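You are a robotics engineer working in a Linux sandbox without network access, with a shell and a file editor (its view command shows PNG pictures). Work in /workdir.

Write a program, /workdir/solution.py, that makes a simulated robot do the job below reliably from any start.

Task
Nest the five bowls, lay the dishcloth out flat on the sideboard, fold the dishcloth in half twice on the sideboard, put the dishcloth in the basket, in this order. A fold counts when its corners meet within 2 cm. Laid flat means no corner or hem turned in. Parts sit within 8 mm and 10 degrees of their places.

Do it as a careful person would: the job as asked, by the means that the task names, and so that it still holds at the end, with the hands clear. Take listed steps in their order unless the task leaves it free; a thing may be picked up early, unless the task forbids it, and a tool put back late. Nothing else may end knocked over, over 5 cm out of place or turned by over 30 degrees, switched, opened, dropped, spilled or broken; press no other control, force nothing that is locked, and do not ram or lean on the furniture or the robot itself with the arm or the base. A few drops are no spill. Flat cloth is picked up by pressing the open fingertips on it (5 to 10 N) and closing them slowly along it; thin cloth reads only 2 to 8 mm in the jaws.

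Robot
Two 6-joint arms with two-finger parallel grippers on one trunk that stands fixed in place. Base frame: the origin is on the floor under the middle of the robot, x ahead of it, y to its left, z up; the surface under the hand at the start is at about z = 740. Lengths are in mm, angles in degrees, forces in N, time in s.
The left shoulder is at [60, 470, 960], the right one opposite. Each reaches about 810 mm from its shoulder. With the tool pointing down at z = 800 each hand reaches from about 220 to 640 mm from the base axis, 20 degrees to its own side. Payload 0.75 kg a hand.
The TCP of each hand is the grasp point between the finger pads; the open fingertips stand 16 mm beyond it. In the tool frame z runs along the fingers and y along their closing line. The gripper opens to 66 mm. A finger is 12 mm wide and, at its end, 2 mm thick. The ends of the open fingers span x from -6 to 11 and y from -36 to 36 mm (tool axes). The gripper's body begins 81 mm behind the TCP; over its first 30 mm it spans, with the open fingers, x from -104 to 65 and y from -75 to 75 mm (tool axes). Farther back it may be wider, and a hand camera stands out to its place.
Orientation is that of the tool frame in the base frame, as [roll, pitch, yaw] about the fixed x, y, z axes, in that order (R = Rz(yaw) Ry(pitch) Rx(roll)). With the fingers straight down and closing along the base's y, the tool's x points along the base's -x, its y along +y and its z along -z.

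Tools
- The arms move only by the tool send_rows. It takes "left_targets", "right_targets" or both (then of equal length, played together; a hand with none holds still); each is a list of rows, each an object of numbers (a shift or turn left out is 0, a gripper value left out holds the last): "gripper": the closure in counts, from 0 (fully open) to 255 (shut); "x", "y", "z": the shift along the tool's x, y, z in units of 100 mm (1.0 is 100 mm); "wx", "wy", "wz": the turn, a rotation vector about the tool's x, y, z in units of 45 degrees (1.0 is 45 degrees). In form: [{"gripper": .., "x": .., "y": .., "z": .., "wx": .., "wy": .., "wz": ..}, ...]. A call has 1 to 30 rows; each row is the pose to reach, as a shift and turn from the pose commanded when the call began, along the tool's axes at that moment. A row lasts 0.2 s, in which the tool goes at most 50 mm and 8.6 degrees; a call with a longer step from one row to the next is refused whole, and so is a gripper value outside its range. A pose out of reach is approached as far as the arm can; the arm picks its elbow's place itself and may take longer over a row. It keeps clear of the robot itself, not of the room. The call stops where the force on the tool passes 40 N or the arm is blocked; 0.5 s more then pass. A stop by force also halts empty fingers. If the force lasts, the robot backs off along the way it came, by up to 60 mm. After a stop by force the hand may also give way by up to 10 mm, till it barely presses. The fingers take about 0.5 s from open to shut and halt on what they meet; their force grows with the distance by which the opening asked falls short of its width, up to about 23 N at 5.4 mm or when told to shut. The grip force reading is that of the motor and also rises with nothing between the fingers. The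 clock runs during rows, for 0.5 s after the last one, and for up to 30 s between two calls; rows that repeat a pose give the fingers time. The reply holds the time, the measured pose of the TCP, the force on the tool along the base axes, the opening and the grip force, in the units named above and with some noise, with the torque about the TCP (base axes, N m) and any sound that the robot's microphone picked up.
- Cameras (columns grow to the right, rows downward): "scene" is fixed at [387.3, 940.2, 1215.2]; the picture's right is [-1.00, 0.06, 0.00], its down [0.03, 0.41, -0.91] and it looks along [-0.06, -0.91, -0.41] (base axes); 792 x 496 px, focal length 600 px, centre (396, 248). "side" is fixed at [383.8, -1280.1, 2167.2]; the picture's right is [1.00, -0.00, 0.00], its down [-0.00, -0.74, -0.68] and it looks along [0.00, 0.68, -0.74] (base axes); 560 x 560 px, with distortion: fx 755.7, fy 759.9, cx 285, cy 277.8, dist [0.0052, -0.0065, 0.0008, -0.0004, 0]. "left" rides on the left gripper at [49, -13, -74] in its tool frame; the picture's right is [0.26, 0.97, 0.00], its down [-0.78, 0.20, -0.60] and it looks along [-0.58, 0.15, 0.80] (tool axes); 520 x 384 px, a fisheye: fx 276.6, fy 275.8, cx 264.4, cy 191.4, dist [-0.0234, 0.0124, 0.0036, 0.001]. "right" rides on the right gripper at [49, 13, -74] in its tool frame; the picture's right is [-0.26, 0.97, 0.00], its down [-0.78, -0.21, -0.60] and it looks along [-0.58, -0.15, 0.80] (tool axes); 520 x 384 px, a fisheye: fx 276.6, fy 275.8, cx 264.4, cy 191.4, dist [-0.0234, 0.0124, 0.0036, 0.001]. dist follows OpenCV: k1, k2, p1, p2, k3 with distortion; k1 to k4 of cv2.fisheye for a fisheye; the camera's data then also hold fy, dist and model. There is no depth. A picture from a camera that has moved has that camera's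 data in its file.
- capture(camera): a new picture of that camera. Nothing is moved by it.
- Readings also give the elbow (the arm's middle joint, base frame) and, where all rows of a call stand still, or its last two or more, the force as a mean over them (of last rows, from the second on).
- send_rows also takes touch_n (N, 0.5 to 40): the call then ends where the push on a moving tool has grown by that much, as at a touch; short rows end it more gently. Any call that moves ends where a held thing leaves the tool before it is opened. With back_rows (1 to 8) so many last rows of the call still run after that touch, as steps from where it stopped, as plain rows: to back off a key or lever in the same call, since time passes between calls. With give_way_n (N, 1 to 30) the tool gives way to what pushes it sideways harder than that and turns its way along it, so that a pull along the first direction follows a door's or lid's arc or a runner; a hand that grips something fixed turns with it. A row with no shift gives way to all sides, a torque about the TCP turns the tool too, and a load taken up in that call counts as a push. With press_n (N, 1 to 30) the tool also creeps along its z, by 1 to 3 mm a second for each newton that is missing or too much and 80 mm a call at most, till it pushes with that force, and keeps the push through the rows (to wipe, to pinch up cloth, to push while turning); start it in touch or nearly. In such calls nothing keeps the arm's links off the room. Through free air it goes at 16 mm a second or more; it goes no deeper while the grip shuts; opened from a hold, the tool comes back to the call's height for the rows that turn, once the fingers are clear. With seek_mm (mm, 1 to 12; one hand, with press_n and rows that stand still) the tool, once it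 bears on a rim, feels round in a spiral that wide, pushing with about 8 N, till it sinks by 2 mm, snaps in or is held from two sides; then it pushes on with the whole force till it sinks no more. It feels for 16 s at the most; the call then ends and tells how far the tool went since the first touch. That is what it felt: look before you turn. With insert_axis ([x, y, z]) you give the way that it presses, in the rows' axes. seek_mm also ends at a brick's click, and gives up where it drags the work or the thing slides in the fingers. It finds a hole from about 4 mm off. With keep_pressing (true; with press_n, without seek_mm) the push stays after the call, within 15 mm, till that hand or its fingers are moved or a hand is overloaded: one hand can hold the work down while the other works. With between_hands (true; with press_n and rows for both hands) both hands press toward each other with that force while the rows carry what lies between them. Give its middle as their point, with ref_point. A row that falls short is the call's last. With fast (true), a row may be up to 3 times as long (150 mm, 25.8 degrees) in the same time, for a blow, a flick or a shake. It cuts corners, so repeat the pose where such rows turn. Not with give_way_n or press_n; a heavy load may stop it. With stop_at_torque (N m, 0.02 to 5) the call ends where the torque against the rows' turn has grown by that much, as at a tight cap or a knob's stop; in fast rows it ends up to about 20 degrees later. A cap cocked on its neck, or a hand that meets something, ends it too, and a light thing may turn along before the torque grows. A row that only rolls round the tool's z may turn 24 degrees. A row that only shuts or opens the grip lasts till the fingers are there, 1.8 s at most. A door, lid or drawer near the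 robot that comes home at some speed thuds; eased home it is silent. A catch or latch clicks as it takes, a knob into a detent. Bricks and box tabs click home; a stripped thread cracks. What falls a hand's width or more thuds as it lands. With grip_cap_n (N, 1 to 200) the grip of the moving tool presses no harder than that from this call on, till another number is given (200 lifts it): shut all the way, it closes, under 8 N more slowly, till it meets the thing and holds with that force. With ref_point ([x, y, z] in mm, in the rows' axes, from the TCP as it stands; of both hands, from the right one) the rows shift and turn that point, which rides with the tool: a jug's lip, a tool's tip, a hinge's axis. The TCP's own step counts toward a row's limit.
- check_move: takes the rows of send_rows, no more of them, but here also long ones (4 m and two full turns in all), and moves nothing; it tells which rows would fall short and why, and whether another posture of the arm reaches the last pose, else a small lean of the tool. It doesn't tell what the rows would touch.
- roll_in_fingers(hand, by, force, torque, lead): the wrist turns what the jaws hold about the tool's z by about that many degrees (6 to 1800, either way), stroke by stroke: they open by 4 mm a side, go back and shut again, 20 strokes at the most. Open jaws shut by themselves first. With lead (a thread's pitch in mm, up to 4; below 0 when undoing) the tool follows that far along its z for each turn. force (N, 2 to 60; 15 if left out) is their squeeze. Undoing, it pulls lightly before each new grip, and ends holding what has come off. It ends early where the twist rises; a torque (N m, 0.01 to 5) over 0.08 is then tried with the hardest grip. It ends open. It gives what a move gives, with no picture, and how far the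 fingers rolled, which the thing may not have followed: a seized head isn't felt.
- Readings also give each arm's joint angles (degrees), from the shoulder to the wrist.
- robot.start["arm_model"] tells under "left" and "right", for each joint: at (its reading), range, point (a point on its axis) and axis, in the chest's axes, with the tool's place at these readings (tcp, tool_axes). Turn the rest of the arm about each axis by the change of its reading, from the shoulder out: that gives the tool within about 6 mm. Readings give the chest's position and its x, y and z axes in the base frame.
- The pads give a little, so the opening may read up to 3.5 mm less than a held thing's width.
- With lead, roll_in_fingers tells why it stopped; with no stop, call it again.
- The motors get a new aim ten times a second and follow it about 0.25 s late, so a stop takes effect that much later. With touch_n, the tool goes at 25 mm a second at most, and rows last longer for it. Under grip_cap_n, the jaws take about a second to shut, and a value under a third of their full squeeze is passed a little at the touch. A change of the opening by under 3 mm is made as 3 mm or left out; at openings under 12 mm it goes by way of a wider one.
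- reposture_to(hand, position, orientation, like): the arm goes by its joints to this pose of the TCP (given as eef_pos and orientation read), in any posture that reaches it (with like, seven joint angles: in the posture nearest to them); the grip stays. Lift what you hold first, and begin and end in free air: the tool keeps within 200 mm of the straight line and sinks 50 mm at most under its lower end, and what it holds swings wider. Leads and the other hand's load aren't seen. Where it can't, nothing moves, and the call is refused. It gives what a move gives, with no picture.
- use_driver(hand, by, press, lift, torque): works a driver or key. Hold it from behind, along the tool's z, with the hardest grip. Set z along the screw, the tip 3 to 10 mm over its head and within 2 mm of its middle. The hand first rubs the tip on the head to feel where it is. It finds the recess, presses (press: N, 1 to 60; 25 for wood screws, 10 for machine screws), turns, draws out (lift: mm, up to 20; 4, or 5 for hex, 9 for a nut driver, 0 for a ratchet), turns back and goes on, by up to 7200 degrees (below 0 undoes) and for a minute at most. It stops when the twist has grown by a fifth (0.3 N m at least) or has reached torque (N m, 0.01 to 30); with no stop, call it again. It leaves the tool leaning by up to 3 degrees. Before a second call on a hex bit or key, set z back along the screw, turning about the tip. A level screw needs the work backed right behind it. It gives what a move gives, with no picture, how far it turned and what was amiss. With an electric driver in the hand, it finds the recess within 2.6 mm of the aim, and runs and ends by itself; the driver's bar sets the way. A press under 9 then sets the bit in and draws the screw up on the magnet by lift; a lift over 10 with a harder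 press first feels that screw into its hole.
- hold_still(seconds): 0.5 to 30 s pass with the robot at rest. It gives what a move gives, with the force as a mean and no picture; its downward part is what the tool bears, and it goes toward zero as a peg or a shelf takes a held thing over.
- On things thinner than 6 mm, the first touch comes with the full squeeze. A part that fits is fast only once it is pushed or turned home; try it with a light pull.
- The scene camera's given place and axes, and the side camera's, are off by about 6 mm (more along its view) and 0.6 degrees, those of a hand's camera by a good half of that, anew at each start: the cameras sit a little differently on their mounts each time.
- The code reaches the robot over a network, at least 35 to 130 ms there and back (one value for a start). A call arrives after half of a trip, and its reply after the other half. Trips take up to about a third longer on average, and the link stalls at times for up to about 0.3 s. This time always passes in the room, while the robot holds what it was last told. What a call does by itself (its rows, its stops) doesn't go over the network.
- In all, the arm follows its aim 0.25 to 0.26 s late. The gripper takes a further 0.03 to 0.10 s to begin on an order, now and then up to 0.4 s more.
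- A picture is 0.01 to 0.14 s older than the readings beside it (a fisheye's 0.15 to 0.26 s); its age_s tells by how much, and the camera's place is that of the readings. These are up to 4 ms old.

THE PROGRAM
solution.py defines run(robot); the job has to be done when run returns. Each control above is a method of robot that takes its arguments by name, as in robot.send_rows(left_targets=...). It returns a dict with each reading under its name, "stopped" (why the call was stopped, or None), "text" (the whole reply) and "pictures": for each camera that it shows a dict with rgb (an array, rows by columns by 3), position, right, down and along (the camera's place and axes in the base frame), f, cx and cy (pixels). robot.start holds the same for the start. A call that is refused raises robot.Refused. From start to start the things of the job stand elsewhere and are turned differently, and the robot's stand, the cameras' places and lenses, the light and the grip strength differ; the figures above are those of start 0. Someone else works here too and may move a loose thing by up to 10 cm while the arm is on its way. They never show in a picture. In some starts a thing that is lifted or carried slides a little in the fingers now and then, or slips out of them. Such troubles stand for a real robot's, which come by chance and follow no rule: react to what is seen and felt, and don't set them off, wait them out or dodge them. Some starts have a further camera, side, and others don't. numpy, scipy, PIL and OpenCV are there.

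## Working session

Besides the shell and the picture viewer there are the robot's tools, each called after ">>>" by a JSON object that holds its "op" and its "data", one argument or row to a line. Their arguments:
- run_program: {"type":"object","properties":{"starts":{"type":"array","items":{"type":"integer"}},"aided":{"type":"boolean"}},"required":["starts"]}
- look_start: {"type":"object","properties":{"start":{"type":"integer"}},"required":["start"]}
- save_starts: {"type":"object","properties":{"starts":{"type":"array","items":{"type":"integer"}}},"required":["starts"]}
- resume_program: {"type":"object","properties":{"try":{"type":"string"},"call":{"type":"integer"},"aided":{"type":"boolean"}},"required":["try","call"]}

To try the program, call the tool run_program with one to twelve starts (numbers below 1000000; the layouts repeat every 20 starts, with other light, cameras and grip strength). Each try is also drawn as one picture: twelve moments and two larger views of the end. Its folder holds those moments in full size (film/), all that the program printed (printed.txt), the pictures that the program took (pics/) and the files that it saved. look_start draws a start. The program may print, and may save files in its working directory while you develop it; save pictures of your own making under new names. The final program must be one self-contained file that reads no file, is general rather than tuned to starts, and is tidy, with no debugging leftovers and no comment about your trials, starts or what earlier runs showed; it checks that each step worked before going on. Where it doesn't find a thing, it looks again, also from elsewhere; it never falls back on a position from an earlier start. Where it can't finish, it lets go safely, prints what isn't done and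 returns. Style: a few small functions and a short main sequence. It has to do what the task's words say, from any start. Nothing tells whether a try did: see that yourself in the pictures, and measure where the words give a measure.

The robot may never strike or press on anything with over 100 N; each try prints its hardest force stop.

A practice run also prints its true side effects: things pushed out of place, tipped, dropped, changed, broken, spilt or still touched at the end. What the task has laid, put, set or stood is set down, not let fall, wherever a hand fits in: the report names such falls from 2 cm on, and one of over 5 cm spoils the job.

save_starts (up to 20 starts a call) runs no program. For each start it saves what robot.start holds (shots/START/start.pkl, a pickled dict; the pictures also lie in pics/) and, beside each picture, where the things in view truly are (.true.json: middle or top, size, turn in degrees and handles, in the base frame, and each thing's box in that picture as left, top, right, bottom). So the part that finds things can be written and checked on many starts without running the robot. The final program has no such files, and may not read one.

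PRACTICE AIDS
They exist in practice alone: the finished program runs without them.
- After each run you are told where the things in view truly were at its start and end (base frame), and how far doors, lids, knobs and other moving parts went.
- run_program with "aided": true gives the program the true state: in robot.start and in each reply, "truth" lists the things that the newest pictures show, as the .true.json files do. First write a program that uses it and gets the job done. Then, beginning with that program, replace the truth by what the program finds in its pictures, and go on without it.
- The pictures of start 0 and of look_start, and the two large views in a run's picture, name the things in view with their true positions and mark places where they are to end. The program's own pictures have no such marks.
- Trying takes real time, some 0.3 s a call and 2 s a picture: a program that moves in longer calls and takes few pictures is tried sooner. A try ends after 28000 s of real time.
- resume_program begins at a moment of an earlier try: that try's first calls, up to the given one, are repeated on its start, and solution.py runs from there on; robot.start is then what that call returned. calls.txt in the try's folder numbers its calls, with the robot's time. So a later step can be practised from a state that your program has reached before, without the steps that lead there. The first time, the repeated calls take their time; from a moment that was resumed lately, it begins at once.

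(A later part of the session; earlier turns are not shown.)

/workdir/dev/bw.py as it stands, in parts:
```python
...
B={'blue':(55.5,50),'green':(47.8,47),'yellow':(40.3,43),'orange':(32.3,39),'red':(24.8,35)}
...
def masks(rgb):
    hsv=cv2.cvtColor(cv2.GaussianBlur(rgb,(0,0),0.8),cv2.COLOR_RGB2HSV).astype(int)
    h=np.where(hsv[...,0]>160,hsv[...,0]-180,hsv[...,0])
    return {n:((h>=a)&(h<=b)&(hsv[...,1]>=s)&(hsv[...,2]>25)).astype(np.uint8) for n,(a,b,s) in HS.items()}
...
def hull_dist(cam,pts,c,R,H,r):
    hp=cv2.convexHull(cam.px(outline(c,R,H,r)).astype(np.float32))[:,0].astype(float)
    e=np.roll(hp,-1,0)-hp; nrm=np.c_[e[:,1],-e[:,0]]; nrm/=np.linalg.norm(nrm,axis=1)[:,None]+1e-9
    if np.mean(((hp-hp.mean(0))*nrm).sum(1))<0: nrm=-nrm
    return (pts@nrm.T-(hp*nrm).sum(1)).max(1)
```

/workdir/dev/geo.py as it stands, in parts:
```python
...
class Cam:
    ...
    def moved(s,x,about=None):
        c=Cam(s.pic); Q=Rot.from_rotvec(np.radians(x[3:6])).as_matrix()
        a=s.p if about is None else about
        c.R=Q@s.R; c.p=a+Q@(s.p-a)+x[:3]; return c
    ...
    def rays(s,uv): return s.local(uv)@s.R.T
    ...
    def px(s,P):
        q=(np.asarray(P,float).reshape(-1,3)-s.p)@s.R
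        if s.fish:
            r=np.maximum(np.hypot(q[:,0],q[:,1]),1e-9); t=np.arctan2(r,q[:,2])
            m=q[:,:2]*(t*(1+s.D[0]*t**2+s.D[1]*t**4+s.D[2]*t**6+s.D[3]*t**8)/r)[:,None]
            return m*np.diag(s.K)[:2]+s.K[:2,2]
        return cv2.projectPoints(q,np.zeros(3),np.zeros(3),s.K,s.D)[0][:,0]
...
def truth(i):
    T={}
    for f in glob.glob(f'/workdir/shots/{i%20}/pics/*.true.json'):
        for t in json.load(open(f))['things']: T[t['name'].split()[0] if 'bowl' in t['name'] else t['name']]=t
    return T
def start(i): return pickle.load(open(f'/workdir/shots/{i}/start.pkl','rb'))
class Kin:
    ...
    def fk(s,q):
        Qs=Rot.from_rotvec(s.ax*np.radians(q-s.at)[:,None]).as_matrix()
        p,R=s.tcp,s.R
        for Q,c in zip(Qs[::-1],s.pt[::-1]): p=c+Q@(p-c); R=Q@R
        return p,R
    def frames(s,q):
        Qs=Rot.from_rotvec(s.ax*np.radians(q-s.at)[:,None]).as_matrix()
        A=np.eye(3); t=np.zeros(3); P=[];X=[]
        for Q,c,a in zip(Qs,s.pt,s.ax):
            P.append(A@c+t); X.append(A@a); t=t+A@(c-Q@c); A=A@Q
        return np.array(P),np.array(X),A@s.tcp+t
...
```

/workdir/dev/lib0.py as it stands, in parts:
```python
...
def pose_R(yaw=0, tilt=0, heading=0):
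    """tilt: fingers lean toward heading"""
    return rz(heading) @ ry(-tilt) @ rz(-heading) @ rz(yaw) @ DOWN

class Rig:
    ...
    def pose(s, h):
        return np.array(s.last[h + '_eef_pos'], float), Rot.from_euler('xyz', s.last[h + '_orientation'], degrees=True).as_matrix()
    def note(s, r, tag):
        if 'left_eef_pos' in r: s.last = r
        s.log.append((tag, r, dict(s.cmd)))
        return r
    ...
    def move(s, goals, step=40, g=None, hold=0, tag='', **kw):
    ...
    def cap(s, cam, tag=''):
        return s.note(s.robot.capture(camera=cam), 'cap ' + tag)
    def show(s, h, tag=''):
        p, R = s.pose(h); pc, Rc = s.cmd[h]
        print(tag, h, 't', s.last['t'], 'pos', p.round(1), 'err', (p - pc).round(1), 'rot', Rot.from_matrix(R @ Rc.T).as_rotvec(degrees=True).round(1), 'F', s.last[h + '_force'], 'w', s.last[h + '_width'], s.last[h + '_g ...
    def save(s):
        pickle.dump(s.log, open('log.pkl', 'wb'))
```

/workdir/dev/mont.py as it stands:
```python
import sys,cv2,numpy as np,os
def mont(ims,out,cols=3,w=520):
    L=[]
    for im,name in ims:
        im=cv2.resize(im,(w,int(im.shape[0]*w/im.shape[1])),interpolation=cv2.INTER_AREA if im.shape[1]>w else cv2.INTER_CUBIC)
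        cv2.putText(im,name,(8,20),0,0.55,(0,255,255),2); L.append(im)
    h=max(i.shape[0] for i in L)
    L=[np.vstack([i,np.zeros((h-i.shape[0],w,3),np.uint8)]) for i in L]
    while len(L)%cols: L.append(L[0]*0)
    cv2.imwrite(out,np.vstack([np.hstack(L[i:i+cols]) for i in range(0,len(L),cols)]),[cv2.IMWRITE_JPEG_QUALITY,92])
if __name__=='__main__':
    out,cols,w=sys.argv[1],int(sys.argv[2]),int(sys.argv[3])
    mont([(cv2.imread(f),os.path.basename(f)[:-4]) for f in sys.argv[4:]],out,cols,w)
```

```bash
cd /workdir; cat > dev/e2.py <<'EOF'
VL=[([390, 247, 996], (0, 0, 0)), ([453, 255, 905], (0, -12, 0)), ([406, 345, 929], (-20, 25, -90)), ([436, 331, 886], (-70, 20, -90)), ([382, 255, 877], (0, 20, 0)), ([478, 249, 853], (0, 10, 0)),([490, 251, 953], (0, -15, 0)), ([407, 147, 937], (20, 25, 90)), ([446, 197, 890], (70, 15, 90)), ([435, 134, 916], (60, 28, 90)),  ([397, 88, 941], (30, 10, 90)), ([361, 86, 910], (-30, 25, -70)),([400, 200, 880], (-90, 0, 0))]
VR=[([383, -287, 977], (0, 0, 0)),([427, -101, 963], (90, 40, 90)), ([377, 31, 989], (60, 25, 80)), ([407, 35, 935], (80, 30, 80)), ([334, 12, 983], (20, 38, 80)),  ([369, 67, 907], (45, 35, 70)),([420, 100, 870], (90, 35, 70)), ([363, 4, 948], (30, 10, 60)), ([380, -40, 900], (90, 0, 0)), ([393, -107, 902], (20, 25, 90)), ([425, -27, 861], (0, 20, 0)), ([405, -340, 941], (60, 15, 90))]
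def touch(g,h,p,R):
    g.move({h:([p[0],p[1],860],R)},g=255)
    g.move({h:([p[0],p[1],790],R)},hold=1); g.show(h,'hover')
    for z in (775,770,765,760,755,750,745,740):
        r=g.move({h:([p[0],p[1],z],R)},tag='touch'); g.show(h,'z%d'%z)
        if g.pose(h)[0][2]-z>9 or r['stopped']: break
    g.move({h:([p[0],p[1],860],R)},g=0)
def run(robot):
    g = Rig(robot); g.note(robot.start,'start')
    g.move({'right': ([340, -380, 1000], pose_R())})
    for p,o in VL:
        g.move({'left': (p, pose_R(*o))}, hold=1); g.cap('left')
    touch(g,'left',(300,120),pose_R())
    touch(g,'left',(580,20),pose_R(0,30,0))
    g.move({'left': ([340, 460, 1000], pose_R())})
    for p,o in VR:
        g.move({'right': (p, pose_R(*o))}, hold=1); g.cap('right')
    touch(g,'right',(330,-185),pose_R())
    touch(g,'right',(580,-100),pose_R(0,30,0))
    g.save()
EOF
cat dev/lib0.py dev/e2.py > solution.py
```

```text
(no output)
```

>>> {"op": "run_program", "data": {
  "starts": [0,1,9],
  "aided": true
}}

```text
start 0: the program ran to its end; ended at 82 s after 73 calls; force stops 2, the hardest at 40 N; side effects: none; picture: runs/003_start0/film.png
truly, at the start (base frame, mm): blue prep bowl middle [337.0, 271.0, 765.0], turned -92.0 degrees; green prep bowl middle [542.0, 370.0, 763.0], turned -90.0 degrees; yellow prep bowl middle [436.0, 351.0, 761.0], turned -90.0 degrees; orange prep bowl middle [562.0, 136.0, 759.0], turned -85.0 degrees; red prep bowl middle [501.0, 243.0, 757.0], turned -108.0 degrees; dishcloth middle [417.0, -28.0, 753.0], its own corners [[337.0, 77.0, 741.0], [332.0, -116.0, 741.0], [520.0, -131.0, 751.0], [513.0, 60.0, 741.0]], 40% lying open; sideboard top [448.0, -30.0, 740.0], turned 90.0 degrees; cloth basket top [440.0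, -355.0, 744.0], turned -90.0 degrees; basket middle [440.0, -355.0, 762.0], turned -90.0 degrees
truly, at the end (base frame, mm): blue prep bowl middle [337.0, 271.0, 765.0], turned -92.0 degrees; green prep bowl middle [542.0, 370.0, 763.0], turned -90.0 degrees; yellow prep bowl middle [436.0, 351.0, 761.0], turned -90.0 degrees; orange prep bowl middle [576.0, 159.0, 759.0], turned -79.0 degrees; red prep bowl middle [501.0, 243.0, 757.0], turned -108.0 degrees; dishcloth middle [417.0, -27.0, 753.0], its own corners [[337.0, 77.0, 741.0], [332.0, -116.0, 741.0], [520.0, -131.0, 751.0], [513.0, 60.0, 741.0]], 40% lying open; sideboard top [448.0, -30.0, 740.0], turned 90.0 degrees; cloth basket top [440.0, -355.0, 744.0], turned -90.0 degrees; basket middle [440.0, -355.0, 762.0], turned -90.0 degrees
hover left t 33.1 pos [303.9 118.6 795.1] err [ 3.9 -1.4  5.1] rot [-0.1 -0.7  0.2] F [1.6, -1.7, 2.8] w 0.0 17.9
z775 left t 33.9 pos [303.9 118.8 780.4] err [ 3.9 -1.2  5.4] rot [-0.1 -0.7  0.2] F [1.8, -1.0, 2.9] w 0.0 18.1
z770 left t 34.7 pos [303.7 118.7 775.7] err [ 3.7 -1.3  5.7] rot [-0.1 -0.8  0.2] F [0.8, -2.2, 2.5] w 0.0 18.1
z765 left t 35.5 pos [303.2 119.3 769.6] err [ 3.2 -0.7  4.6] rot [ 0.  -0.7  0.1] F [0.2, -0.4, 2.1] w 0.0 17.8
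z760 left t 36.3 pos [303.  119.4 764.4] err [ 3.  -0.6  4.4] rot [ 0.  -0.7  0.1] F [-1.5, 1.3, 2.6] w 0.0 17.8
z755 left t 37.1 pos [303.1 119.5 759.4] err [ 3.1 -0.5  4.4] rot [ 0.  -0.7  0.1] F [-0.3, 0.3, 4.2] w 0.0 17.8
z750 left t 37.9 pos [303.2 119.4 759.2] err [ 3.2 -0.6  9.2] rot [ 0.  -0.7  0.1] F [-4.1, 4.5, 17.4] w 0.0 18.3
hover left t 42.6 pos [561.5  25.7 811. ] err [-18.5   5.7  21. ] rot [-1.1  1.1  0.1] F [-3.3, 4.4, 4.5] w 0.0 17.7
z775 left t 43.4 pos [562.7  24.2 804.9] err [-17.3   4.2  29.9] rot [-1.7  0.6  0.1] F [-5.6, 7.9, 6.2] w 0.0 18.3
STOP stopped in row 3 (left hand): the force on the tool passed its limit at 40 N (the readings are from after the stop); the commanded pose is now the measured one
STOP stopped in row 5 (left hand): the arm was blocked (forearm on the other arm); the commanded pose is now the measured one
STOP stopped in row 4 (right hand): the force on the tool passed its limit at 40 N (the readings are from after the stop) (hand on the other arm); the commanded pose is now the measured one
hover right t 74.9 pos [ 329.8 -181.4  801.3] err [-0.2  3.6 11.3] rot [ 1.4 -0.6 -0.5] F [1.3, 1.0, 2.8] w 0.0 18.0
z775 right t 75.7 pos [ 330.  -180.9  786.3] err [ 0.   4.1 11.3] rot [ 1.4 -0.6 -0.5] F [1.9, 2.2, 3.3] w 0.0 18.4
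hover right t 80.1 pos [578.1 -98.4 801.7] err [-1.9  1.6 11.7] rot [ 1.2 -0.2 -0.4] F [2.1, 1.5, 2.8] w 0.0 17.9
z775 right t 80.9 pos [577.3 -98.5 785.8] err [-2.7  1.5 10.8] rot [ 1.  -0.1 -0.3] F [-1.0, -1.7, 2.5] w 0.0 18.1

start 1: the program ran to its end; ended at 96 s after 91 calls; force stops 1, the hardest at 40 N; side effects: none; picture: runs/003_start1/film.png
truly, at the start (base frame, mm): blue prep bowl middle [338.0, 221.0, 765.0], turned -95.0 degrees; green prep bowl middle [567.0, 344.0, 763.0], turned -90.0 degrees; yellow prep bowl middle [382.0, 354.0, 761.0], turned -108.0 degrees; orange prep bowl middle [533.0, 142.0, 759.0], turned -122.0 degrees; red prep bowl middle [515.0, 241.0, 757.0], turned -86.0 degrees; dishcloth middle [417.0, -27.0, 753.0], its own corners [[337.0, 77.0, 741.0], [332.0, -116.0, 741.0], [520.0, -131.0, 751.0], [513.0, 61.0, 741.0]], 40% lying open; sideboard top [448.0, -30.0, 740.0], turned 90.0 degrees; cloth basket top [440.0, -355.0, 744.0], turned -90.0 degrees
truly, at the end (base frame, mm): blue prep bowl middle [338.0, 221.0, 765.0], turned -95.0 degrees; green prep bowl middle [567.0, 344.0, 763.0], turned -90.0 degrees; yellow prep bowl middle [382.0, 354.0, 761.0], turned -108.0 degrees; orange prep bowl middle [533.0, 142.0, 759.0], turned -122.0 degrees; red prep bowl middle [515.0, 241.0, 757.0], turned -86.0 degrees; dishcloth middle [417.0, -27.0, 753.0], its own corners [[337.0, 77.0, 741.0], [332.0, -116.0, 741.0], [520.0, -131.0, 751.0], [513.0, 61.0, 741.0]], 40% lying open; sideboard top [448.0, -30.0, 740.0], turned 90.0 degrees; cloth basket top [440.0, -355.0, 744.0], turned -90.0 degrees; basket middle [440.0, -355.0, 762.0], turned -90.0 degrees
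.5   3.3] rot [-0.4  2.3  0. ] F [2.5, -2.6, 2.4] w 0.0 23.4
z765 left t 43.8 pos [554.9  26.7 772. ] err [-25.1   6.7   7. ] rot [-0.4  2.2  0. ] F [1.8, -3.3, 1.7] w 0.0 23.3
z760 left t 44.5 pos [554.2  27.5 767.4] err [-25.8   7.5   7.4] rot [-0.3  2.3  0.1] F [3.4, -2.2, 0.9] w 0.0 23.7
z755 left t 45.4 pos [553.1  28.6 761.8] err [-26.9   8.6   6.8] rot [-0.2  2.3  0.1] F [3.7, -3.6, 1.9] w 0.0 23.4
z750 left t 46.1 pos [553.6  28.1 760.1] err [-26.4   8.1  10.1] rot [-0.4  2.1  0.1] F [1.6, -2.2, 1.8] w 0.0 23.3
hover right t 80.4 pos [ 333.4 -180.4  797. ] err [3.4 4.6 7. ] rot [ 1.  -0.7 -0.2] F [2.3, 1.0, 3.0] w 0.0 23.8
z775 right t 81.1 pos [ 333.2 -180.4  781.8] err [3.2 4.6 6.8] rot [ 0.9 -0.6 -0.2] F [2.3, 2.5, 2.8] w 0.0 23.8
z770 right t 81.9 pos [ 332.9 -179.8  777.7] err [2.9 5.2 7.7] rot [ 1.  -0.7 -0.2] F [1.7, 0.0, 3.7] w 0.0 23.2
z765 right t 82.6 pos [ 332.9 -180.   771.9] err [2.9 5.  6.9] rot [ 0.9 -0.6 -0.2] F [2.0, 2.0, 2.6] w 0.0 23.1
z760 right t 83.4 pos [ 333.  -179.9  767.5] err [3.  5.1 7.5] rot [ 1.  -0.7 -0.2] F [1.7, 1.4, 2.2] w 0.0 23.2
z755 right t 84.1 pos [ 332.9 -180.1  762. ] err [2.9 4.9 7. ] rot [ 0.9 -0.6 -0.2] F [1.2, 1.3, 2.6] w 0.0 23.7
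z750 right t 84.9 pos [ 332.2 -180.6  756.5] err [2.2 4.4 6.5] rot [ 0.8 -0.5 -0.2] F [-0.6, -2.3, 5.5] w 0.0 23.3
z745 right t 85.9 pos [ 332.3 -180.5  756.4] err [ 2.3  4.5 11.4] rot [ 0.8 -0.5 -0.1] F [-3.0, -5.4, 17.2] w 0.0 23.5
hover right t 90.1 pos [583.2 -96.9 798.5] err [3.2 3.1 8.5] rot [ 0.8 -0.1 -0. ] F [0.2, 1.0, 3.4] w 0.0 22.9
z775 right t 90.9 pos [583.6 -96.7 783.6] err [3.6 3.3 8.6] rot [ 0.9 -0.1  0. ] F [2.0, 2.4, 2.2] w 0.0 23.2
z770 right t 91.7 pos [583.8 -97.1 778.5] err [3.8 2.9 8.5] rot [ 0.9 -0.2  0. ] F [2.7, 2.2, 2.5] w 0.0 23.2
z765 right t 92.5 pos [582.7 -98.2 772.6] err [2.7 1.8 7.6] rot [ 0.7  0.1 -0.1] F [-2.0, -1.2, 2.1] w 0.0 22.9
z760 right t 93.2 pos [582.7 -98.2 767.4] err [2.7 1.8 7.4] rot [ 0.7  0.1 -0.3] F [-1.7, -1.9, 2.8] w 0.0 22.3
z755 right t 94.0 pos [581.4 -99.6 759.2] err [1.4 0.4 4.2] rot [ 0.3  0.4 -0.4] F [-5.5, -4.3, 2.4] w 0.0 22.5
z750 right t 94.7 pos [582.2 -98.4 758.5] err [2.2 1.6 8.5] rot [ 0.6 -0.  -0.3] F [-4.2, -3.4, 4.7] w 0.0 23.0
z745 right t 95.5 pos [582.7 -97.9 758.3] err [ 2.7  2.1 13.3] rot [ 0.6 -0.3 -0.1] F [-10.2, -7.9, 10.6] w 0.0 22.7
STOP stopped in row 2 (right hand): the force on the tool passed its limit at 40 N (the readings are from after the stop); the commanded pose is now the measured one

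start 9: the program ran to its end; ended at 93 s after 88 calls; force stops 1, the hardest at 44 N; side effects: none; picture: runs/003_start9/film.png
truly, at the start (base frame, mm): blue prep bowl middle [341.0, 278.0, 765.0], turned -96.0 degrees; green prep bowl middle [551.0, 367.0, 763.0], turned -95.0 degrees; yellow prep bowl middle [439.0, 359.0, 761.0], turned -89.0 degrees; orange prep bowl middle [472.0, 264.0, 759.0], turned -90.0 degrees; red prep bowl middle [559.0, 148.0, 757.0], turned -79.0 degrees; dishcloth middle [417.0, -28.0, 753.0], its own corners [[337.0, 77.0, 741.0], [332.0, -116.0, 741.0], [520.0, -131.0, 751.0], [513.0, 60.0, 741.0]], 40% lying open; sideboard top [448.0, -30.0, 740.0], turned 90.0 degrees; cloth basket top [440.0, -355.0, 744.0], turned -90.0 degrees; basket middle [440.0, -355.0, 762.0], turned -90.0 degrees
truly, at the end (base frame, mm): blue prep bowl middle [341.0, 278.0, 765.0], turned -96.0 degrees; green prep bowl middle [551.0, 367.0, 763.0], turned -95.0 degrees; yellow prep bowl middle [439.0, 359.0, 761.0], turned -89.0 degrees; orange prep bowl middle [472.0, 264.0, 759.0], turned -90.0 degrees; red prep bowl middle [559.0, 148.0, 757.0], turned -79.0 degrees; dishcloth middle [417.0, -28.0, 753.0], its own corners [[337.0, 77.0, 741.0], [332.0, -116.0, 741.0], [520.0, -131.0, 751.0], [513.0, 60.0, 741.0]], 40% lying open; sideboard top [448.0, -30.0, 740.0], turned 90.0 degrees; cloth basket top [440.0, -355.0, 744.0], turned -90.0 degrees; basket middle [440.0, -355.0, 762.0], turned -90.0 degrees
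stopped in row 1 (left hand): the force on the tool passed its limit at 44 N (the readings are from after the stop); the commanded pose is now the measured one
hover left t 40.3 pos [559.5  21.6 794.1] err [-20.5   1.6   4.1] rot [-1.9  1.5  0. ] F [0.3, 0.5, 2.9] w 0.0 20.6
z775 left t 41.0 pos [558.1  22.5 778.6] err [-21.9   2.5   3.6] rot [-1.8  1.5 -0.1] F [0.4, -0.2, 2.1] w 0.0 21.3
z770 left t 41.8 pos [557.6  23.2 775.7] err [-22.4   3.2   5.7] rot [-1.7  1.4 -0.3] F [-0.1, -1.6, 1.6] w 0.0 21.4
z765 left t 42.6 pos [556.5  24.3 769.7] err [-23.5   4.3   4.7] rot [-1.6  1.5 -0.3] F [-2.1, 1.8, 3.2] w 0.0 21.7
z760 left t 43.4 pos [557.2  23.4 770. ] err [-22.8   3.4  10. ] rot [-1.8  1.3 -0.2] F [-1.7, 1.8, 3.1] w 0.0 21.7
hover right t 77.7 pos [ 329.8 -184.2  793.7] err [-0.2  0.8  3.7] rot [ 0.5 -0.1 -0.2] F [1.3, 1.1, 1.9] w 0.0 21.8
z775 right t 78.4 pos [ 329.4 -184.5  779. ] err [-0.6  0.5  4. ] rot [ 0.5 -0.1 -0.2] F [1.3, 1.9, 2.5] w 0.0 21.3
z770 right t 79.2 pos [ 329.3 -184.7  773. ] err [-0.7  0.3  3. ] rot [ 0.4 -0.  -0.2] F [1.0, 1.4, 2.5] w 0.0 21.3
z765 right t 79.9 pos [ 329.  -184.7  767.9] err [-1.   0.3  2.9] rot [ 0.4 -0.  -0.2] F [0.6, 0.7, 2.3] w 0.0 21.8
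z760 right t 80.7 pos [ 328.9 -184.9  762.9] err [-1.1  0.1  2.9] rot [ 0.3  0.1 -0.2] F [0.6, 1.1, 2.1] w 0.0 21.2
z755 right t 81.4 pos [ 328.9 -184.8  758.1] err [-1.1  0.2  3.1] rot [ 0.4 -0.  -0.2] F [1.4, 0.4, 2.3] w 0.0 21.2
z750 right t 82.2 pos [ 328.9 -184.8  756.2] err [-1.1  0.2  6.2] rot [ 0.3 -0.  -0.2] F [-2.8, -3.5, 14.5] w 0.0 21.5
z745 right t 82.9 pos [ 329.  -184.8  756.1] err [-1.   0.2 11.1] rot [ 0.4 -0.  -0.2] F [-6.3, -7.5, 27.7] w 0.0 21.1
hover right t 87.2 pos [ 579.5 -100.9  790.8] err [-0.5 -0.9  0.8] rot [ 0.6  0.4 -0.3] F [3.5, 2.0, 2.4] w 0.0 21.3
z775 right t 87.9 pos [ 579.1 -101.   776.6] err [-0.9 -1.   1.6] rot [ 0.5  0.4 -0.3] F [2.0, 2.1, 2.0] w 0.0 20.6
z770 right t 88.7 pos [ 578.4 -101.2  770.9] err [-1.6 -1.2  0.9] rot [ 0.5  0.5 -0.3] F [0.6, 0.9, 2.0] w 0.0 21.1
z765 right t 89.4 pos [ 577.8 -101.1  764.8] err [-2.2 -1.1 -0.2] rot [ 0.4  0.5 -0.3] F [-0.2, -0.5, 2.0] w 0.0 21.0
z760 right t 90.2 pos [ 577.4 -101.5  760. ] err [-2.6 -1.5  0. ] rot [ 0.3  0.7 -0.3] F [-4.9, -3.8, 4.4] w 0.0 21.5
z755 right t 90.9 pos [ 578.  -101.   760.1] err [-2.  -1.   5.1] rot [ 0.3  0.3 -0.2] F [-9.0, -5.4, 9.7] w 0.0 21.3
z750 right t 91.7 pos [ 578.4 -100.6  759.9] err [-1.6 -0.6  9.9] rot [ 0.3 -0.  -0.1] F [-13.5, -11.1, 14.2] w 0.0 21.4
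```

```bash
cd /workdir; ls runs; cut -c1-130 runs/003_start0/printed.txt
```

```text
002_start0
003_start0
003_start1
003_start9
hover left t 33.1 pos [303.9 118.6 795.1] err [ 3.9 -1.4  5.1] rot [-0.1 -0.7  0.2] F [1.6, -1.7, 2.8] w 0.0 17.9
z775 left t 33.9 pos [303.9 118.8 780.4] err [ 3.9 -1.2  5.4] rot [-0.1 -0.7  0.2] F [1.8, -1.0, 2.9] w 0.0 18.1
z770 left t 34.7 pos [303.7 118.7 775.7] err [ 3.7 -1.3  5.7] rot [-0.1 -0.8  0.2] F [0.8, -2.2, 2.5] w 0.0 18.1
z765 left t 35.5 pos [303.2 119.3 769.6] err [ 3.2 -0.7  4.6] rot [ 0.  -0.7  0.1] F [0.2, -0.4, 2.1] w 0.0 17.8
z760 left t 36.3 pos [303.  119.4 764.4] err [ 3.  -0.6  4.4] rot [ 0.  -0.7  0.1] F [-1.5, 1.3, 2.6] w 0.0 17.8
z755 left t 37.1 pos [303.1 119.5 759.4] err [ 3.1 -0.5  4.4] rot [ 0.  -0.7  0.1] F [-0.3, 0.3, 4.2] w 0.0 17.8
z750 left t 37.9 pos [303.2 119.4 759.2] err [ 3.2 -0.6  9.2] rot [ 0.  -0.7  0.1] F [-4.1, 4.5, 17.4] w 0.0 18.3
hover left t 42.6 pos [561.5  25.7 811. ] err [-18.5   5.7  21. ] rot [-1.1  1.1  0.1] F [-3.3, 4.4, 4.5] w 0.0 17.7
z775 left t 43.4 pos [562.7  24.2 804.9] err [-17.3   4.2  29.9] rot [-1.7  0.6  0.1] F [-5.6, 7.9, 6.2] w 0.0 18.3
STOP stopped in row 3 (left hand): the force on the tool passed its limit at 40 N (the readings are from after the stop); the comm
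STOP stopped in row 5 (left hand): the arm was blocked (forearm on the other arm); the commanded pose is now the measured one
STOP stopped in row 4 (right hand): the force on the tool passed its limit at 40 N (the readings are from after the stop) (hand on
hover right t 74.9 pos [ 329.8 -181.4  801.3] err [-0.2  3.6 11.3] rot [ 1.4 -0.6 -0.5] F [1.3, 1.0, 2.8] w 0.0 18.0
z775 right t 75.7 pos [ 330.  -180.9  786.3] err [ 0.   4.1 11.3] rot [ 1.4 -0.6 -0.5] F [1.9, 2.2, 3.3] w 0.0 18.4
hover right t 80.1 pos [578.1 -98.4 801.7] err [-1.9  1.6 11.7] rot [ 1.2 -0.2 -0.4] F [2.1, 1.5, 2.8] w 0.0 17.9
z775 right t 80.9 pos [577.3 -98.5 785.8] err [-2.7  1.5 10.8] rot [ 1.  -0.1 -0.3] F [-1.0, -1.7, 2.5] w 0.0 18.1
```

```bash
cd /workdir/dev; cat > a6.py <<'EOF'
from geo import *
for s in (0,1,9):
    log=pickle.load(open(f'/workdir/runs/003_start{s}/log.pkl','rb'))
    for i,(tag,r,cmd) in enumerate(log):
        if r['stopped']:
            h='left' if 'left hand' in r['stopped'] else 'right'
            print(s,i,r['stopped'][:90])
            for j in (i-1,i):
                q=log[j][1]
                if 't' in q: print('    ',q['t'],q[h+'_eef_pos'],q[h+'_joint angles'],q[h+'_force'],log[j][2][h][0], [l for l in q['text'].split('\n') if ':' not in l[:22]])
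EOF
python3 a6.py
```

```text
0 41 stopped in row 3 (left hand): the force on the tool passed its limit at 40 N (the readings
     44.6 [563.3, 25.9, 900.1] [47.4, 67.1, 0.0, 13.1, -20.9, 77.9, 48.0] [-6.5, 6.9, 7.4] [580.  20. 860.] ["left joints allow a turn about the tool's z of: [220.0, -120.0]"]
     45.9 [532.0, 68.9, 774.8] [46.3, 63.1, 0.0, 42.6, -20.6, 65.7, 51.9] [-7.8, 9.6, 0.8] [ 340.  460. 1000.] ["left joints allow a turn about the tool's z of: [220.0, -120.0]", 'stopped in row 3 (left hand): the force on the tool passed its limit at 40 N (the readings are from after the stop); the commanded pose is now the measured one']
0 52 stopped in row 5 (left hand): the arm was blocked (forearm on the other arm); the commande
     58.2 [546.5, 89.2, 757.9] [44.9, 66.1, 0.0, 40.4, -23.5, 66.9, 52.7] [9.4, -4.1, 2.7] [532.   68.9 774.8] ["right joints allow a turn about the tool's z of: [40.0, -40.0]", 'the left forearm leant on something, up to 26 N', 'stopped in row 5 (left hand): the arm was blocked (forearm on the other arm); the commanded pose is now the measured one']
0 54 stopped in row 4 (right hand): the force on the tool passed its limit at 40 N (the reading
     59.6 [365.8, 67.6, 940.3] [58.5, 34.7, 0.0, 67.6, 8.1, 46.0, 9.9] [3.6, 5.6, -0.1] [420. 100. 870.] ['right hand out of reach, approached as far as the arm can: row 4 (row 4: the arm would meet the other arm; short by 5.0 mm and 3.0 degrees)', "right joints allow a turn about the tool's z of: [60.0, -50.0]", 'the left forearm leant on something, up to 27 N', 'stopped in row 4 (right hand): the force on the tool passed its limit at 40 N (the readings are from after the stop) (hand on the other arm); the commanded pose is now the measured one']
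1 91 stopped in row 2 (right hand): the force on the tool passed its limit at 40 N (the reading
     95.5 [582.7, -97.9, 758.3] [41.3, 60.1, 0.0, 54.9, -27.8, 44.5, 58.1] [-10.2, -7.9, 10.6] [ 580. -100.  745.] ["right joints allow a turn about the tool's z of: [110.0, -230.0]"]
     96.3 [585.3, -103.3, 759.8] [41.0, 60.1, 0.0, 54.6, -28.3, 45.5, 57.7] [0.4, 0.9, -0.3] [ 580. -100.  860.] ["right joints allow a turn about the tool's z of: [110.0, -230.0]", 'stopped in row 2 (right hand): the force on the tool passed its limit at 40 N (the readings are from after the stop); the commanded pose is now the measured one']
9 37 stopped in row 1 (left hand): the force on the tool passed its limit at 44 N (the readings
     36.1 [304.2, 119.3, 755.6] [55.3, 34.6, 0.0, 101.9, -0.5, 43.1, 55.3] [-3.5, 6.0, 16.6] [300. 120. 745.] ["left joints allow a turn about the tool's z of: [230.0, -120.0]"]
     36.9 [305.5, 126.8, 756.8] [54.8, 34.3, 0.0, 102.2, -1.3, 44.3, 55.4] [0.0, 0.4, -1.0] [300. 120. 860.] ["left joints allow a turn about the tool's z of: [230.0, -120.0]", 'stopped in row 1 (left hand): the force on the tool passed its limit at 44 N (the readings are from after the stop); the commanded pose is now the measured one']
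```

View /workdir/runs/003_start0/film.png

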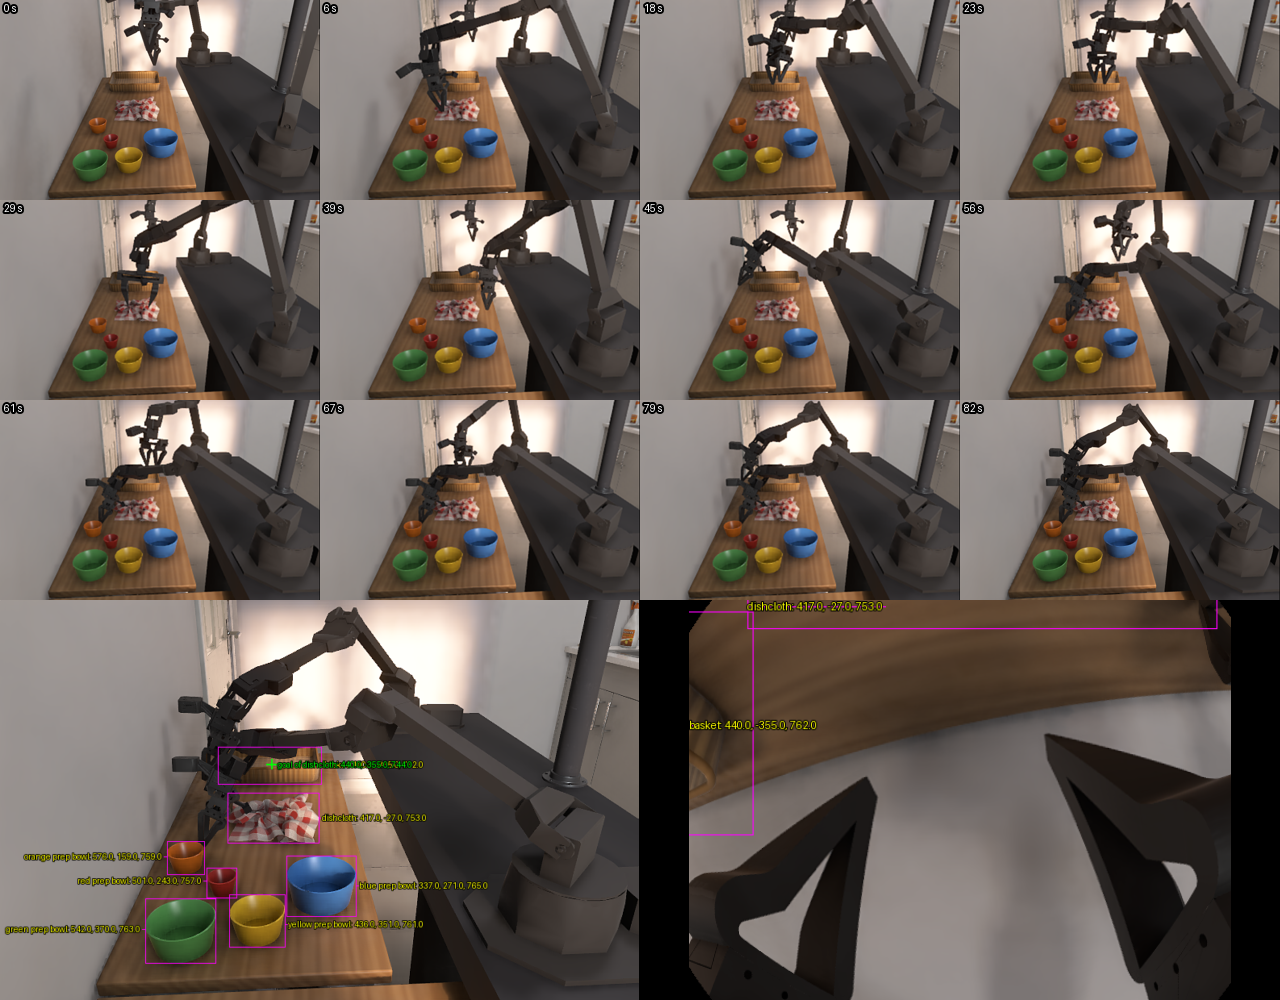

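```bash
cd /workdir
cd dev; cat >> bw.py <<'EOF'
def sample(img,uv):
    uv=uv.astype(np.float32)
    return cv2.remap(img,uv[...,0],uv[...,1],cv2.INTER_LINEAR,borderMode=cv2.BORDER_REPLICATE)
def refine(img,k,nrm,reach=2.5):
    t=np.arange(-5,5.01,.5)
    prof=sample(img,k[:,None]+nrm[:,None]*t[None,:,None])
    g=np.linalg.norm(prof[:,2:]-prof[:,:-2],axis=2); tt=t[1:-1]
    i=np.argmax(g*(abs(tt)<=reach),1); j=np.arange(len(k))
    a,b,c=g[j,i-1],g[j,i],g[j,i+1]
    off=tt[i]+np.clip(.25*(a-c)/np.minimum(a-2*b+c,-1e-3),-.5,.5)
    return k+nrm*off[:,None],b
def bowl_edges(cam,M,n,c,tol=60):
    m=cv2.morphologyEx(M[n],cv2.MORPH_CLOSE,np.ones((3,3),np.uint8))
    cs,_=cv2.findContours(m,cv2.RETR_EXTERNAL,cv2.CHAIN_APPROX_NONE)
    best=None
    for k in cs:
        if cv2.contourArea(k)<120: continue
        d=cam.rays(k[:,0].mean(0))[0]; v=c+[0,0,20]-cam.p
        if np.degrees(np.arccos(d@v/np.linalg.norm(v)))<tol and (best is None or len(k)>len(best)): best=k
    if best is None: return None
    k=best[:,0].astype(float); H,W=m.shape
    tg=np.roll(k,-4,0)-np.roll(k,4,0); nrm=np.c_[-tg[:,1],tg[:,0]]; nrm/=np.linalg.norm(nrm,axis=1)[:,None]+1e-9
    img=cv2.GaussianBlur(cam.rgb.astype(np.float32),(0,0),0.7)
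    hsv=cv2.cvtColor(img.astype(np.uint8),cv2.COLOR_RGB2HSV)
    bad=((hsv[...,2]<70)&(hsv[...,1]<70))
    for o in M:
        if o!=n: bad|=cv2.erode(M[o],np.ones((3,3),np.uint8))>0
    bad=cv2.dilate(bad.astype(np.uint8),np.ones((7,7),np.uint8))
    ki=k.astype(int)
    ok=(k[:,0]>4)&(k[:,1]>4)&(k[:,0]<W-5)&(k[:,1]<H-5)&(bad[ki[:,1],ki[:,0]]==0)
    if ok.sum()<20: return None
    p,g=refine(img,k[ok],nrm[ok])
    return p,g
def board_edges(cam,pred,lines):
    img=cv2.GaussianBlur(cam.rgb.astype(np.float32),(0,0),0.9)
    hsv=cv2.cvtColor(img.astype(np.uint8),cv2.COLOR_RGB2HSV)
    out=[]
    for x,sg in lines:
        P=np.array([[x,y,740.] for y in range(-480,425,12)]); uv=pred.px(P); nrm=pred.px(P+[sg,0,0])-uv; nrm/=np.linalg.norm(nrm,axis=1)[:,None]
        H,W=img.shape[:2]; ok=(uv[:,0]>12)&(uv[:,1]>8)&(uv[:,0]<W-12)&(uv[:,1]<H-12)&(np.linalg.norm(P-pred.p,axis=1)<600)
        uv,nrm=uv[ok],nrm[ok]
        if len(uv)<3: continue
        t=np.arange(-8,9.); S=sample(hsv[...,1].astype(np.float32),uv[:,None]+nrm[:,None]*t[None,:,None])
        i=np.argmax(S[:,:-2]-S[:,2:],1); k=uv+nrm*t[1:-1][i][:,None]
        k,g=refine(img,k,nrm,1.5)
        a=sample(hsv,(k-nrm*4)[:,None])[:,0].astype(int); b=sample(hsv,(k+nrm*4)[:,None])[:,0].astype(int)
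        ok=(a[:,0]>8)&(a[:,0]<22)&(a[:,1]>70)&(a[:,1]<170)&(b[:,1]<a[:,1]-35)&(b[:,2]>60)
        if ok.sum()>2: out.append((x,k[ok]))
    return out
def line_res(cam,k,x):
    n=np.cross([0,1,0],np.array([x,0,740.])-cam.p); n/=np.linalg.norm(n)
    return cam.rays(k)@n*cam.K[0,0]
def jac(f,h=0.02):
    def J(x,*a):
        f0=f(x,*a); return np.array([(f(x+e*h,*a)-f0)/h for e in np.eye(len(x))]).T
    return J
EOF
cat > a7.py <<'EOF'
from bw import *
import sys
np.set_printoptions(linewidth=200,suppress=True)
D={}
for st in (0,1,9):
  log=pickle.load(open(f'/workdir/runs/003_start{st}/log.pkl','rb')); T=truth(st)
  for h in ('left','right'):
    if st==0 and h=='right': continue
    K=Kin(start(st)['arm_model'][h]); V=[]
    for tag,r,cmd in log:
        if 'left_eef_pos' in r: last=r
        if h in r['pictures'] and tag!='start':
            cam=Cam(r['pictures'][h]); M=masks(cam.rgb); C={}
            for n in B:
                c=np.array(T[n]['centre'][:2]+[740.]); k=bowl_edges(cam,M,n,c,14)
                if k is not None: C[n]=(c,k[0][::3],np.clip(k[1][::3]/15,0.1,1))
            q=np.array(last[h+'_joint angles'])[K.k]
            Rr=Rot.from_euler('xyz',last[h+'_orientation'],degrees=True).as_matrix(); pr=np.array(last[h+'_eef_pos'])
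            V.append([cam,C,q,pr,Rr,[],np.array(last[h+'_force'])])
    D[st,h]=(K,V)
dims={n:np.array([*B[n],B[n][0]-9.]) for n in B}
def camof(K,x,v):
    cam,C,q,pr,Rr=v[:5]
    dq=x[:6].copy()
    if len(x)>12:
        P,X,t=K.frames(q); w=P[4]*.5+t*.5
        for j,(i,pt) in enumerate(((1,w*.6+P[2]*.4),(2,w),(3,t),(4,t))): dq[i]+=x[12+j]*np.cross(pt-P[i],[0,0,-1])@X[i]/(400 if i<3 else 200)
    p0,R0=K.fk(q); p1,R1=K.fk(q+dq); Q=R1@R0.T; R=Q@Rr; p=pr+p1-p0
    c=Cam(cam.pic); c.p=p+R@(Rr.T@(cam.p-pr)+x[6:9]); c.R=Q@cam.R@Rot.from_rotvec(np.radians(x[9:12])).as_matrix(); c.tcp=p; return c
def vres(c2,v,dims,b=0):
    return np.concatenate([(hull_dist(c2,k,c,*dims[n])-b)*w for n,(c,k,w) in v[1].items()]+[line_res(c2,k,EX[x]) for x,k in v[5]]+[[0]])
EX={256:256,640:640}
def res(x,K,V,sig): return np.r_[np.concatenate([vres(camof(K,x,v),v,dims) for v in V]),x/sig]
if __name__=='__main__':
  X={k:np.zeros(16) for k in D}; sig=np.array([10]*6+[3]*3+[.4]*3+[1]*4)
  for it in range(3):
    for k,(K,V) in D.items():
        s=least_squares(res,X[k],args=(K,V,sig),loss='cauchy' if it else 'soft_l1',f_scale=.6,jac=jac(res),max_nfev=12); X[k]=s.x
        for v in V: v[5]=board_edges(v[0],camof(K,s.x,v),[(256,-1),(640,1)])
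        if it==2: print(k,round(s.cost),s.x.round(1),'\n     ',np.array([np.median(abs(vres(camof(K,s.x,v),v,dims))) for v in V]).round(2))
    cams=[(camof(K,X[k],v),v) for k,(K,V) in D.items() for v in V]
    def f(y):
        EX[256]=256+y[15]; EX[640]=640+y[16]
        return np.concatenate([vres(c,v,dict(zip(B,y[:15].reshape(5,3)))) for c,v in cams])
    y=least_squares(f,np.r_[np.concatenate(list(dims.values())),EX[256]-256,EX[640]-640],loss='cauchy',f_scale=.6,jac=jac(f),max_nfev=8).x; f(y); dims.update(zip(B,y[:15].reshape(5,3))); print(y.round(1))
  pickle.dump((X,dims,EX,D),open('cal.pkl','wb'))
EOF
time python3 a7.py
```

```text
[55.6 50.2 46.2 47.8 46.4 37.9 40.3 42.4 30.9 32.2 38.5 22.9 23.3 35.1 14.6 -6.4  2.8]
[55.6 50.5 46.2 47.7 46.2 37.8 40.2 42.4 30.8 32.1 38.5 22.9 23.3 35.1 14.6 -5.4  2.7]
(0, 'left') 878 [ 3.5  0.5  0.2 -9.  -0.2  5.1 -3.2 -0.8  4.6 -0.2  0.1  0.7 -0.1 -0.9 -0.2  0.3] 
      [0.75 0.67 0.79 0.71 0.66 1.18 0.76 0.47 0.7  0.58 0.73 0.88 0.78]
(1, 'left') 1002 [ 0.6 -1.8  0.5 -0.6 -1.8  3.2  0.4  6.5  3.4  0.  -0.7 -0.1  1.3  0.6  1.2 -0.3] 
      [0.76 0.63 0.53 0.75 0.83 1.18 0.99 0.62 0.75 0.75 0.71 0.67 0.83]
(1, 'right') 469 [ 0.3  0.8 -1.  -1.7  1.1 -0.1  7.7  2.2 -9.7 -0.   0.3  0.  -0.2  0.4 -0.2 -0.2] 
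      [0.36 0.41 0.58 0.48 0.44 0.75 0.65 0.51 0.35 0.68 0.59 0.31]
(9, 'left') 720 [ 0.1  1.5 -1.  -0.9  2.   0.8  0.4  1.6  0.   0.  -0.1 -0.1 -1.  -0.2  0.2  0.4] 
      [1.2  0.47 0.59 0.69 0.65 0.58 0.95 0.43 0.62 0.42 0.51 0.38 0.68]
(9, 'right') 365 [-0.5  0.3 -0.3  0.8  0.4 -1.2 -1.6  0.8 -1.5 -0.3  0.2 -0.  -0.   0.2 -0.2 -0. ] 
      [0.15 0.3  0.63 0.45 0.46 0.65 0.61 0.31 0.52 0.39 0.11 0.34]
[55.7 50.6 46.2 47.6 46.1 37.8 40.2 42.4 30.8 32.1 38.5 22.9 23.3 35.  14.5 -5.3  2.6]
real	0m36.812s
user	0m50.774s
sys	0m0.222s
```

```bash
cd /workdir/dev; cat > a8.py <<'EOF'
from a7 import *
import a7
from mont import mont
X,dims,EX_,D=pickle.load(open('cal.pkl','rb')); EX.update(EX_)
ims=[]
for key in [(1,'left'),(0,'left'),(1,'right')]:
  K,V=D[key]
  for i,v in enumerate(V):
    c=camof(K,X[key],v)
    f=lambda x:np.r_[vres(c.moved(x,c.tcp),v,dims),x/[10,10,10,3,3,3]]
    s=least_squares(f,np.zeros(6),loss='cauchy',f_scale=.6,jac=jac(f))
    print(key,i,s.x.round(1),np.median(abs(s.fun)).round(2),v[6])
    if key==(1,'left') and i in (1,4,5,8):
        c=c.moved(s.x,c.tcp)
        im=cv2.resize(v[0].rgb[...,::-1],None,fx=2,fy=2)
        for k,r in [(k,hull_dist(c,k,cc,*dims[n])) for n,(cc,k,w) in v[1].items()]+[(k,line_res(c,k,EX[x])) for x,k in v[5]]:
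            for u,e in zip(k,r): cv2.circle(im,tuple((u*2+.5).round().astype(int)),2,(255,255,255) if abs(e)<.5 else (0,0,255) if e>0 else (255,255,0),-1)
        ims.append((im[:560],str(i)))
mont(ims,'/workdir/v/m.jpg',2,850)
EOF
python3 a8.py
```

```text
(1, 'left') 0 [-1.1 -3.8 -1.4  0.8 -0.2 -0. ] 0.38 [ 0.5 -0.7  3.1]
(1, 'left') 1 [-2.  -0.4 -1.2  0.3 -0.4 -0.4] 0.32 [-8.1  3.9 -0.7]
(1, 'left') 2 [ 0.5  0.4 -0.2 -0.1 -0.  -0.1] 0.35 [ 7.3 -0.9 -0.9]
(1, 'left') 3 [-0.8  0.7  0.3 -0.  -0.2  0.1] 0.39 [-4.3  0.6  1.4]
(1, 'left') 4 [-0.3 -2.2 -1.8  1.1 -0.  -0.2] 0.28 [-3.4  4.6  0.9]
(1, 'left') 5 [-2.1  1.3  0.2  0.1 -0.4 -0.6] 0.67 [-6.6  3.3 -0.1]
(1, 'left') 6 [-3.7  1.3 -0.7 -0.4 -0.7 -0.6] 0.37 [-10.6   4.3  -2. ]
(1, 'left') 7 [-1.5 -0.9 -0.6  0.2 -0.3 -0. ] 0.3 [-7.4  8.1 -2.1]
(1, 'left') 8 [-0.7  0.4  0.2 -0.1 -0.3 -0.2] 0.48 [ 7.6 -7.3 -0.2]
(1, 'left') 9 [-1.2  0.8 -0.1 -0.  -0.2  0.1] 0.46 [-8.1 10.7 -0.8]
(1, 'left') 10 [-1.1 -1.4 -0.1  0.2 -0.4  0. ] 0.44 [  7.7 -10.5   0.3]
(1, 'left') 11 [-1.3 -2.2 -0.9  0.5 -0.3 -0.1] 0.26 [ 5.3 -5.9 -1.7]
(1, 'left') 12 [-1.7 -1.8 -0.4  0.3 -0.5 -0. ] 0.33 [-4.8  4.4  0.5]
(0, 'left') 0 [-0.6  1.3 -3.5 -0.3 -0.4 -0.1] 0.28 [0.6 0.4 2.4]
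(0, 'left') 1 [-0.7  0.3 -0.5 -0.1 -0.3  0.1] 0.43 [-8.4  4.  -1.3]
(0, 'left') 2 [-0.6 -1.  -0.6  0.5 -0.1  0.6] 0.3 [ 7.9 -1.  -1.6]
(0, 'left') 3 [ 0.2 -1.2  0.1  0.3 -0.   0.3] 0.43 [-5.9  1.8  0.3]
(0, 'left') 4 [ 0.8  0.4 -1.6  0.1 -0.2  0. ] 0.45 [-4.6  4.2  0.6]
(0, 'left') 5 [-0.   0.6 -1.2  0.4 -0.4  0.3] 0.57 [-6.9  3.6  0.5]
(0, 'left') 6 [ 0.6 -1.   0.5  0.   0.3  0. ] 0.57 [-11.    4.9  -2.9]
(0, 'left') 7 [ 0.1 -0.2 -0.3  0.1  0.1  0. ] 0.45 [-7.1 10.1 -1.3]
(0, 'left') 8 [-0.2 -0.9 -1.1  0.4 -0.3 -0.2] 0.33 [ 8.1 -7.5 -1.9]
(0, 'left') 9 [-0.7  0.  -1.6  0.4 -0.  -0. ] 0.36 [-9.5 10.7 -1.5]
(0, 'left') 10 [ 1.5 -0.1 -2.3  0.3 -0.1  0.2] 0.35 [  9.6 -11.1   0.5]
(0, 'left') 11 [ 1.4  0.1 -3.3  0.5 -0.5  0.3] 0.18 [ 5.3 -7.1 -1.5]
(0, 'left') 12 [ 1.4 -1.8 -0.2  0.2  0.3  0.4] 0.25 [-3.7  3.3  0.1]
(1, 'right') 0 [-0.6 -0.   0.8 -0.1  0.1  0.3] 0.18 [-5.9 -4.8 -2.1]
(1, 'right') 1 [-2.1  0.8  1.1 -0.2 -0.1 -0.2] 0.34 [-7.3 -4.1 -1.4]
(1, 'right') 2 [-0.9  0.5 -1.2  0.2 -0.1  0.1] 0.43 [ -7.3 -10.4  -4.1]
(1, 'right') 3 [-1.   2.1 -0.1 -0.3 -0.1 -0.2] 0.37 [1.2 2.6 3.3]
(1, 'right') 4 [-1.5  1.8 -0.5 -0.1 -0.3 -0.2] 0.35 [7.4 9.  0.2]
(1, 'right') 5 [-0.1 -0.4  0.  -0.   0.3 -0.2] 0.35 [-5.  -9.1 -0.6]
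(1, 'right') 6 [ 0.5  0.3  1.  -0.1  0.1 -0.1] 0.42 [ -7.9 -11.9   0.3]
(1, 'right') 7 [-3.4  4.1 -1.  -0.4 -0.6 -0.5] 0.28 [ 0.  -1.7 -4.5]
(1, 'right') 8 [ 0.6 -0.3  0.2 -0.   0.1  0. ] 0.31 [2.1 1.8 2. ]
(1, 'right') 9 [-1.2  1.5  0.9 -0.3 -0.2 -0.2] 0.3 [ 7.6  5.9 -1.4]
(1, 'right') 10 [ 1.4  0.9 -3.4  0.4 -0.4  0.3] 0.37 [ -6.2 -11.    0.1]
(1, 'right') 11 [-1.1 -2.2 -1.   0.1 -0.3  0. ] 0.24 [ 5.1  2.5 -2. ]
```

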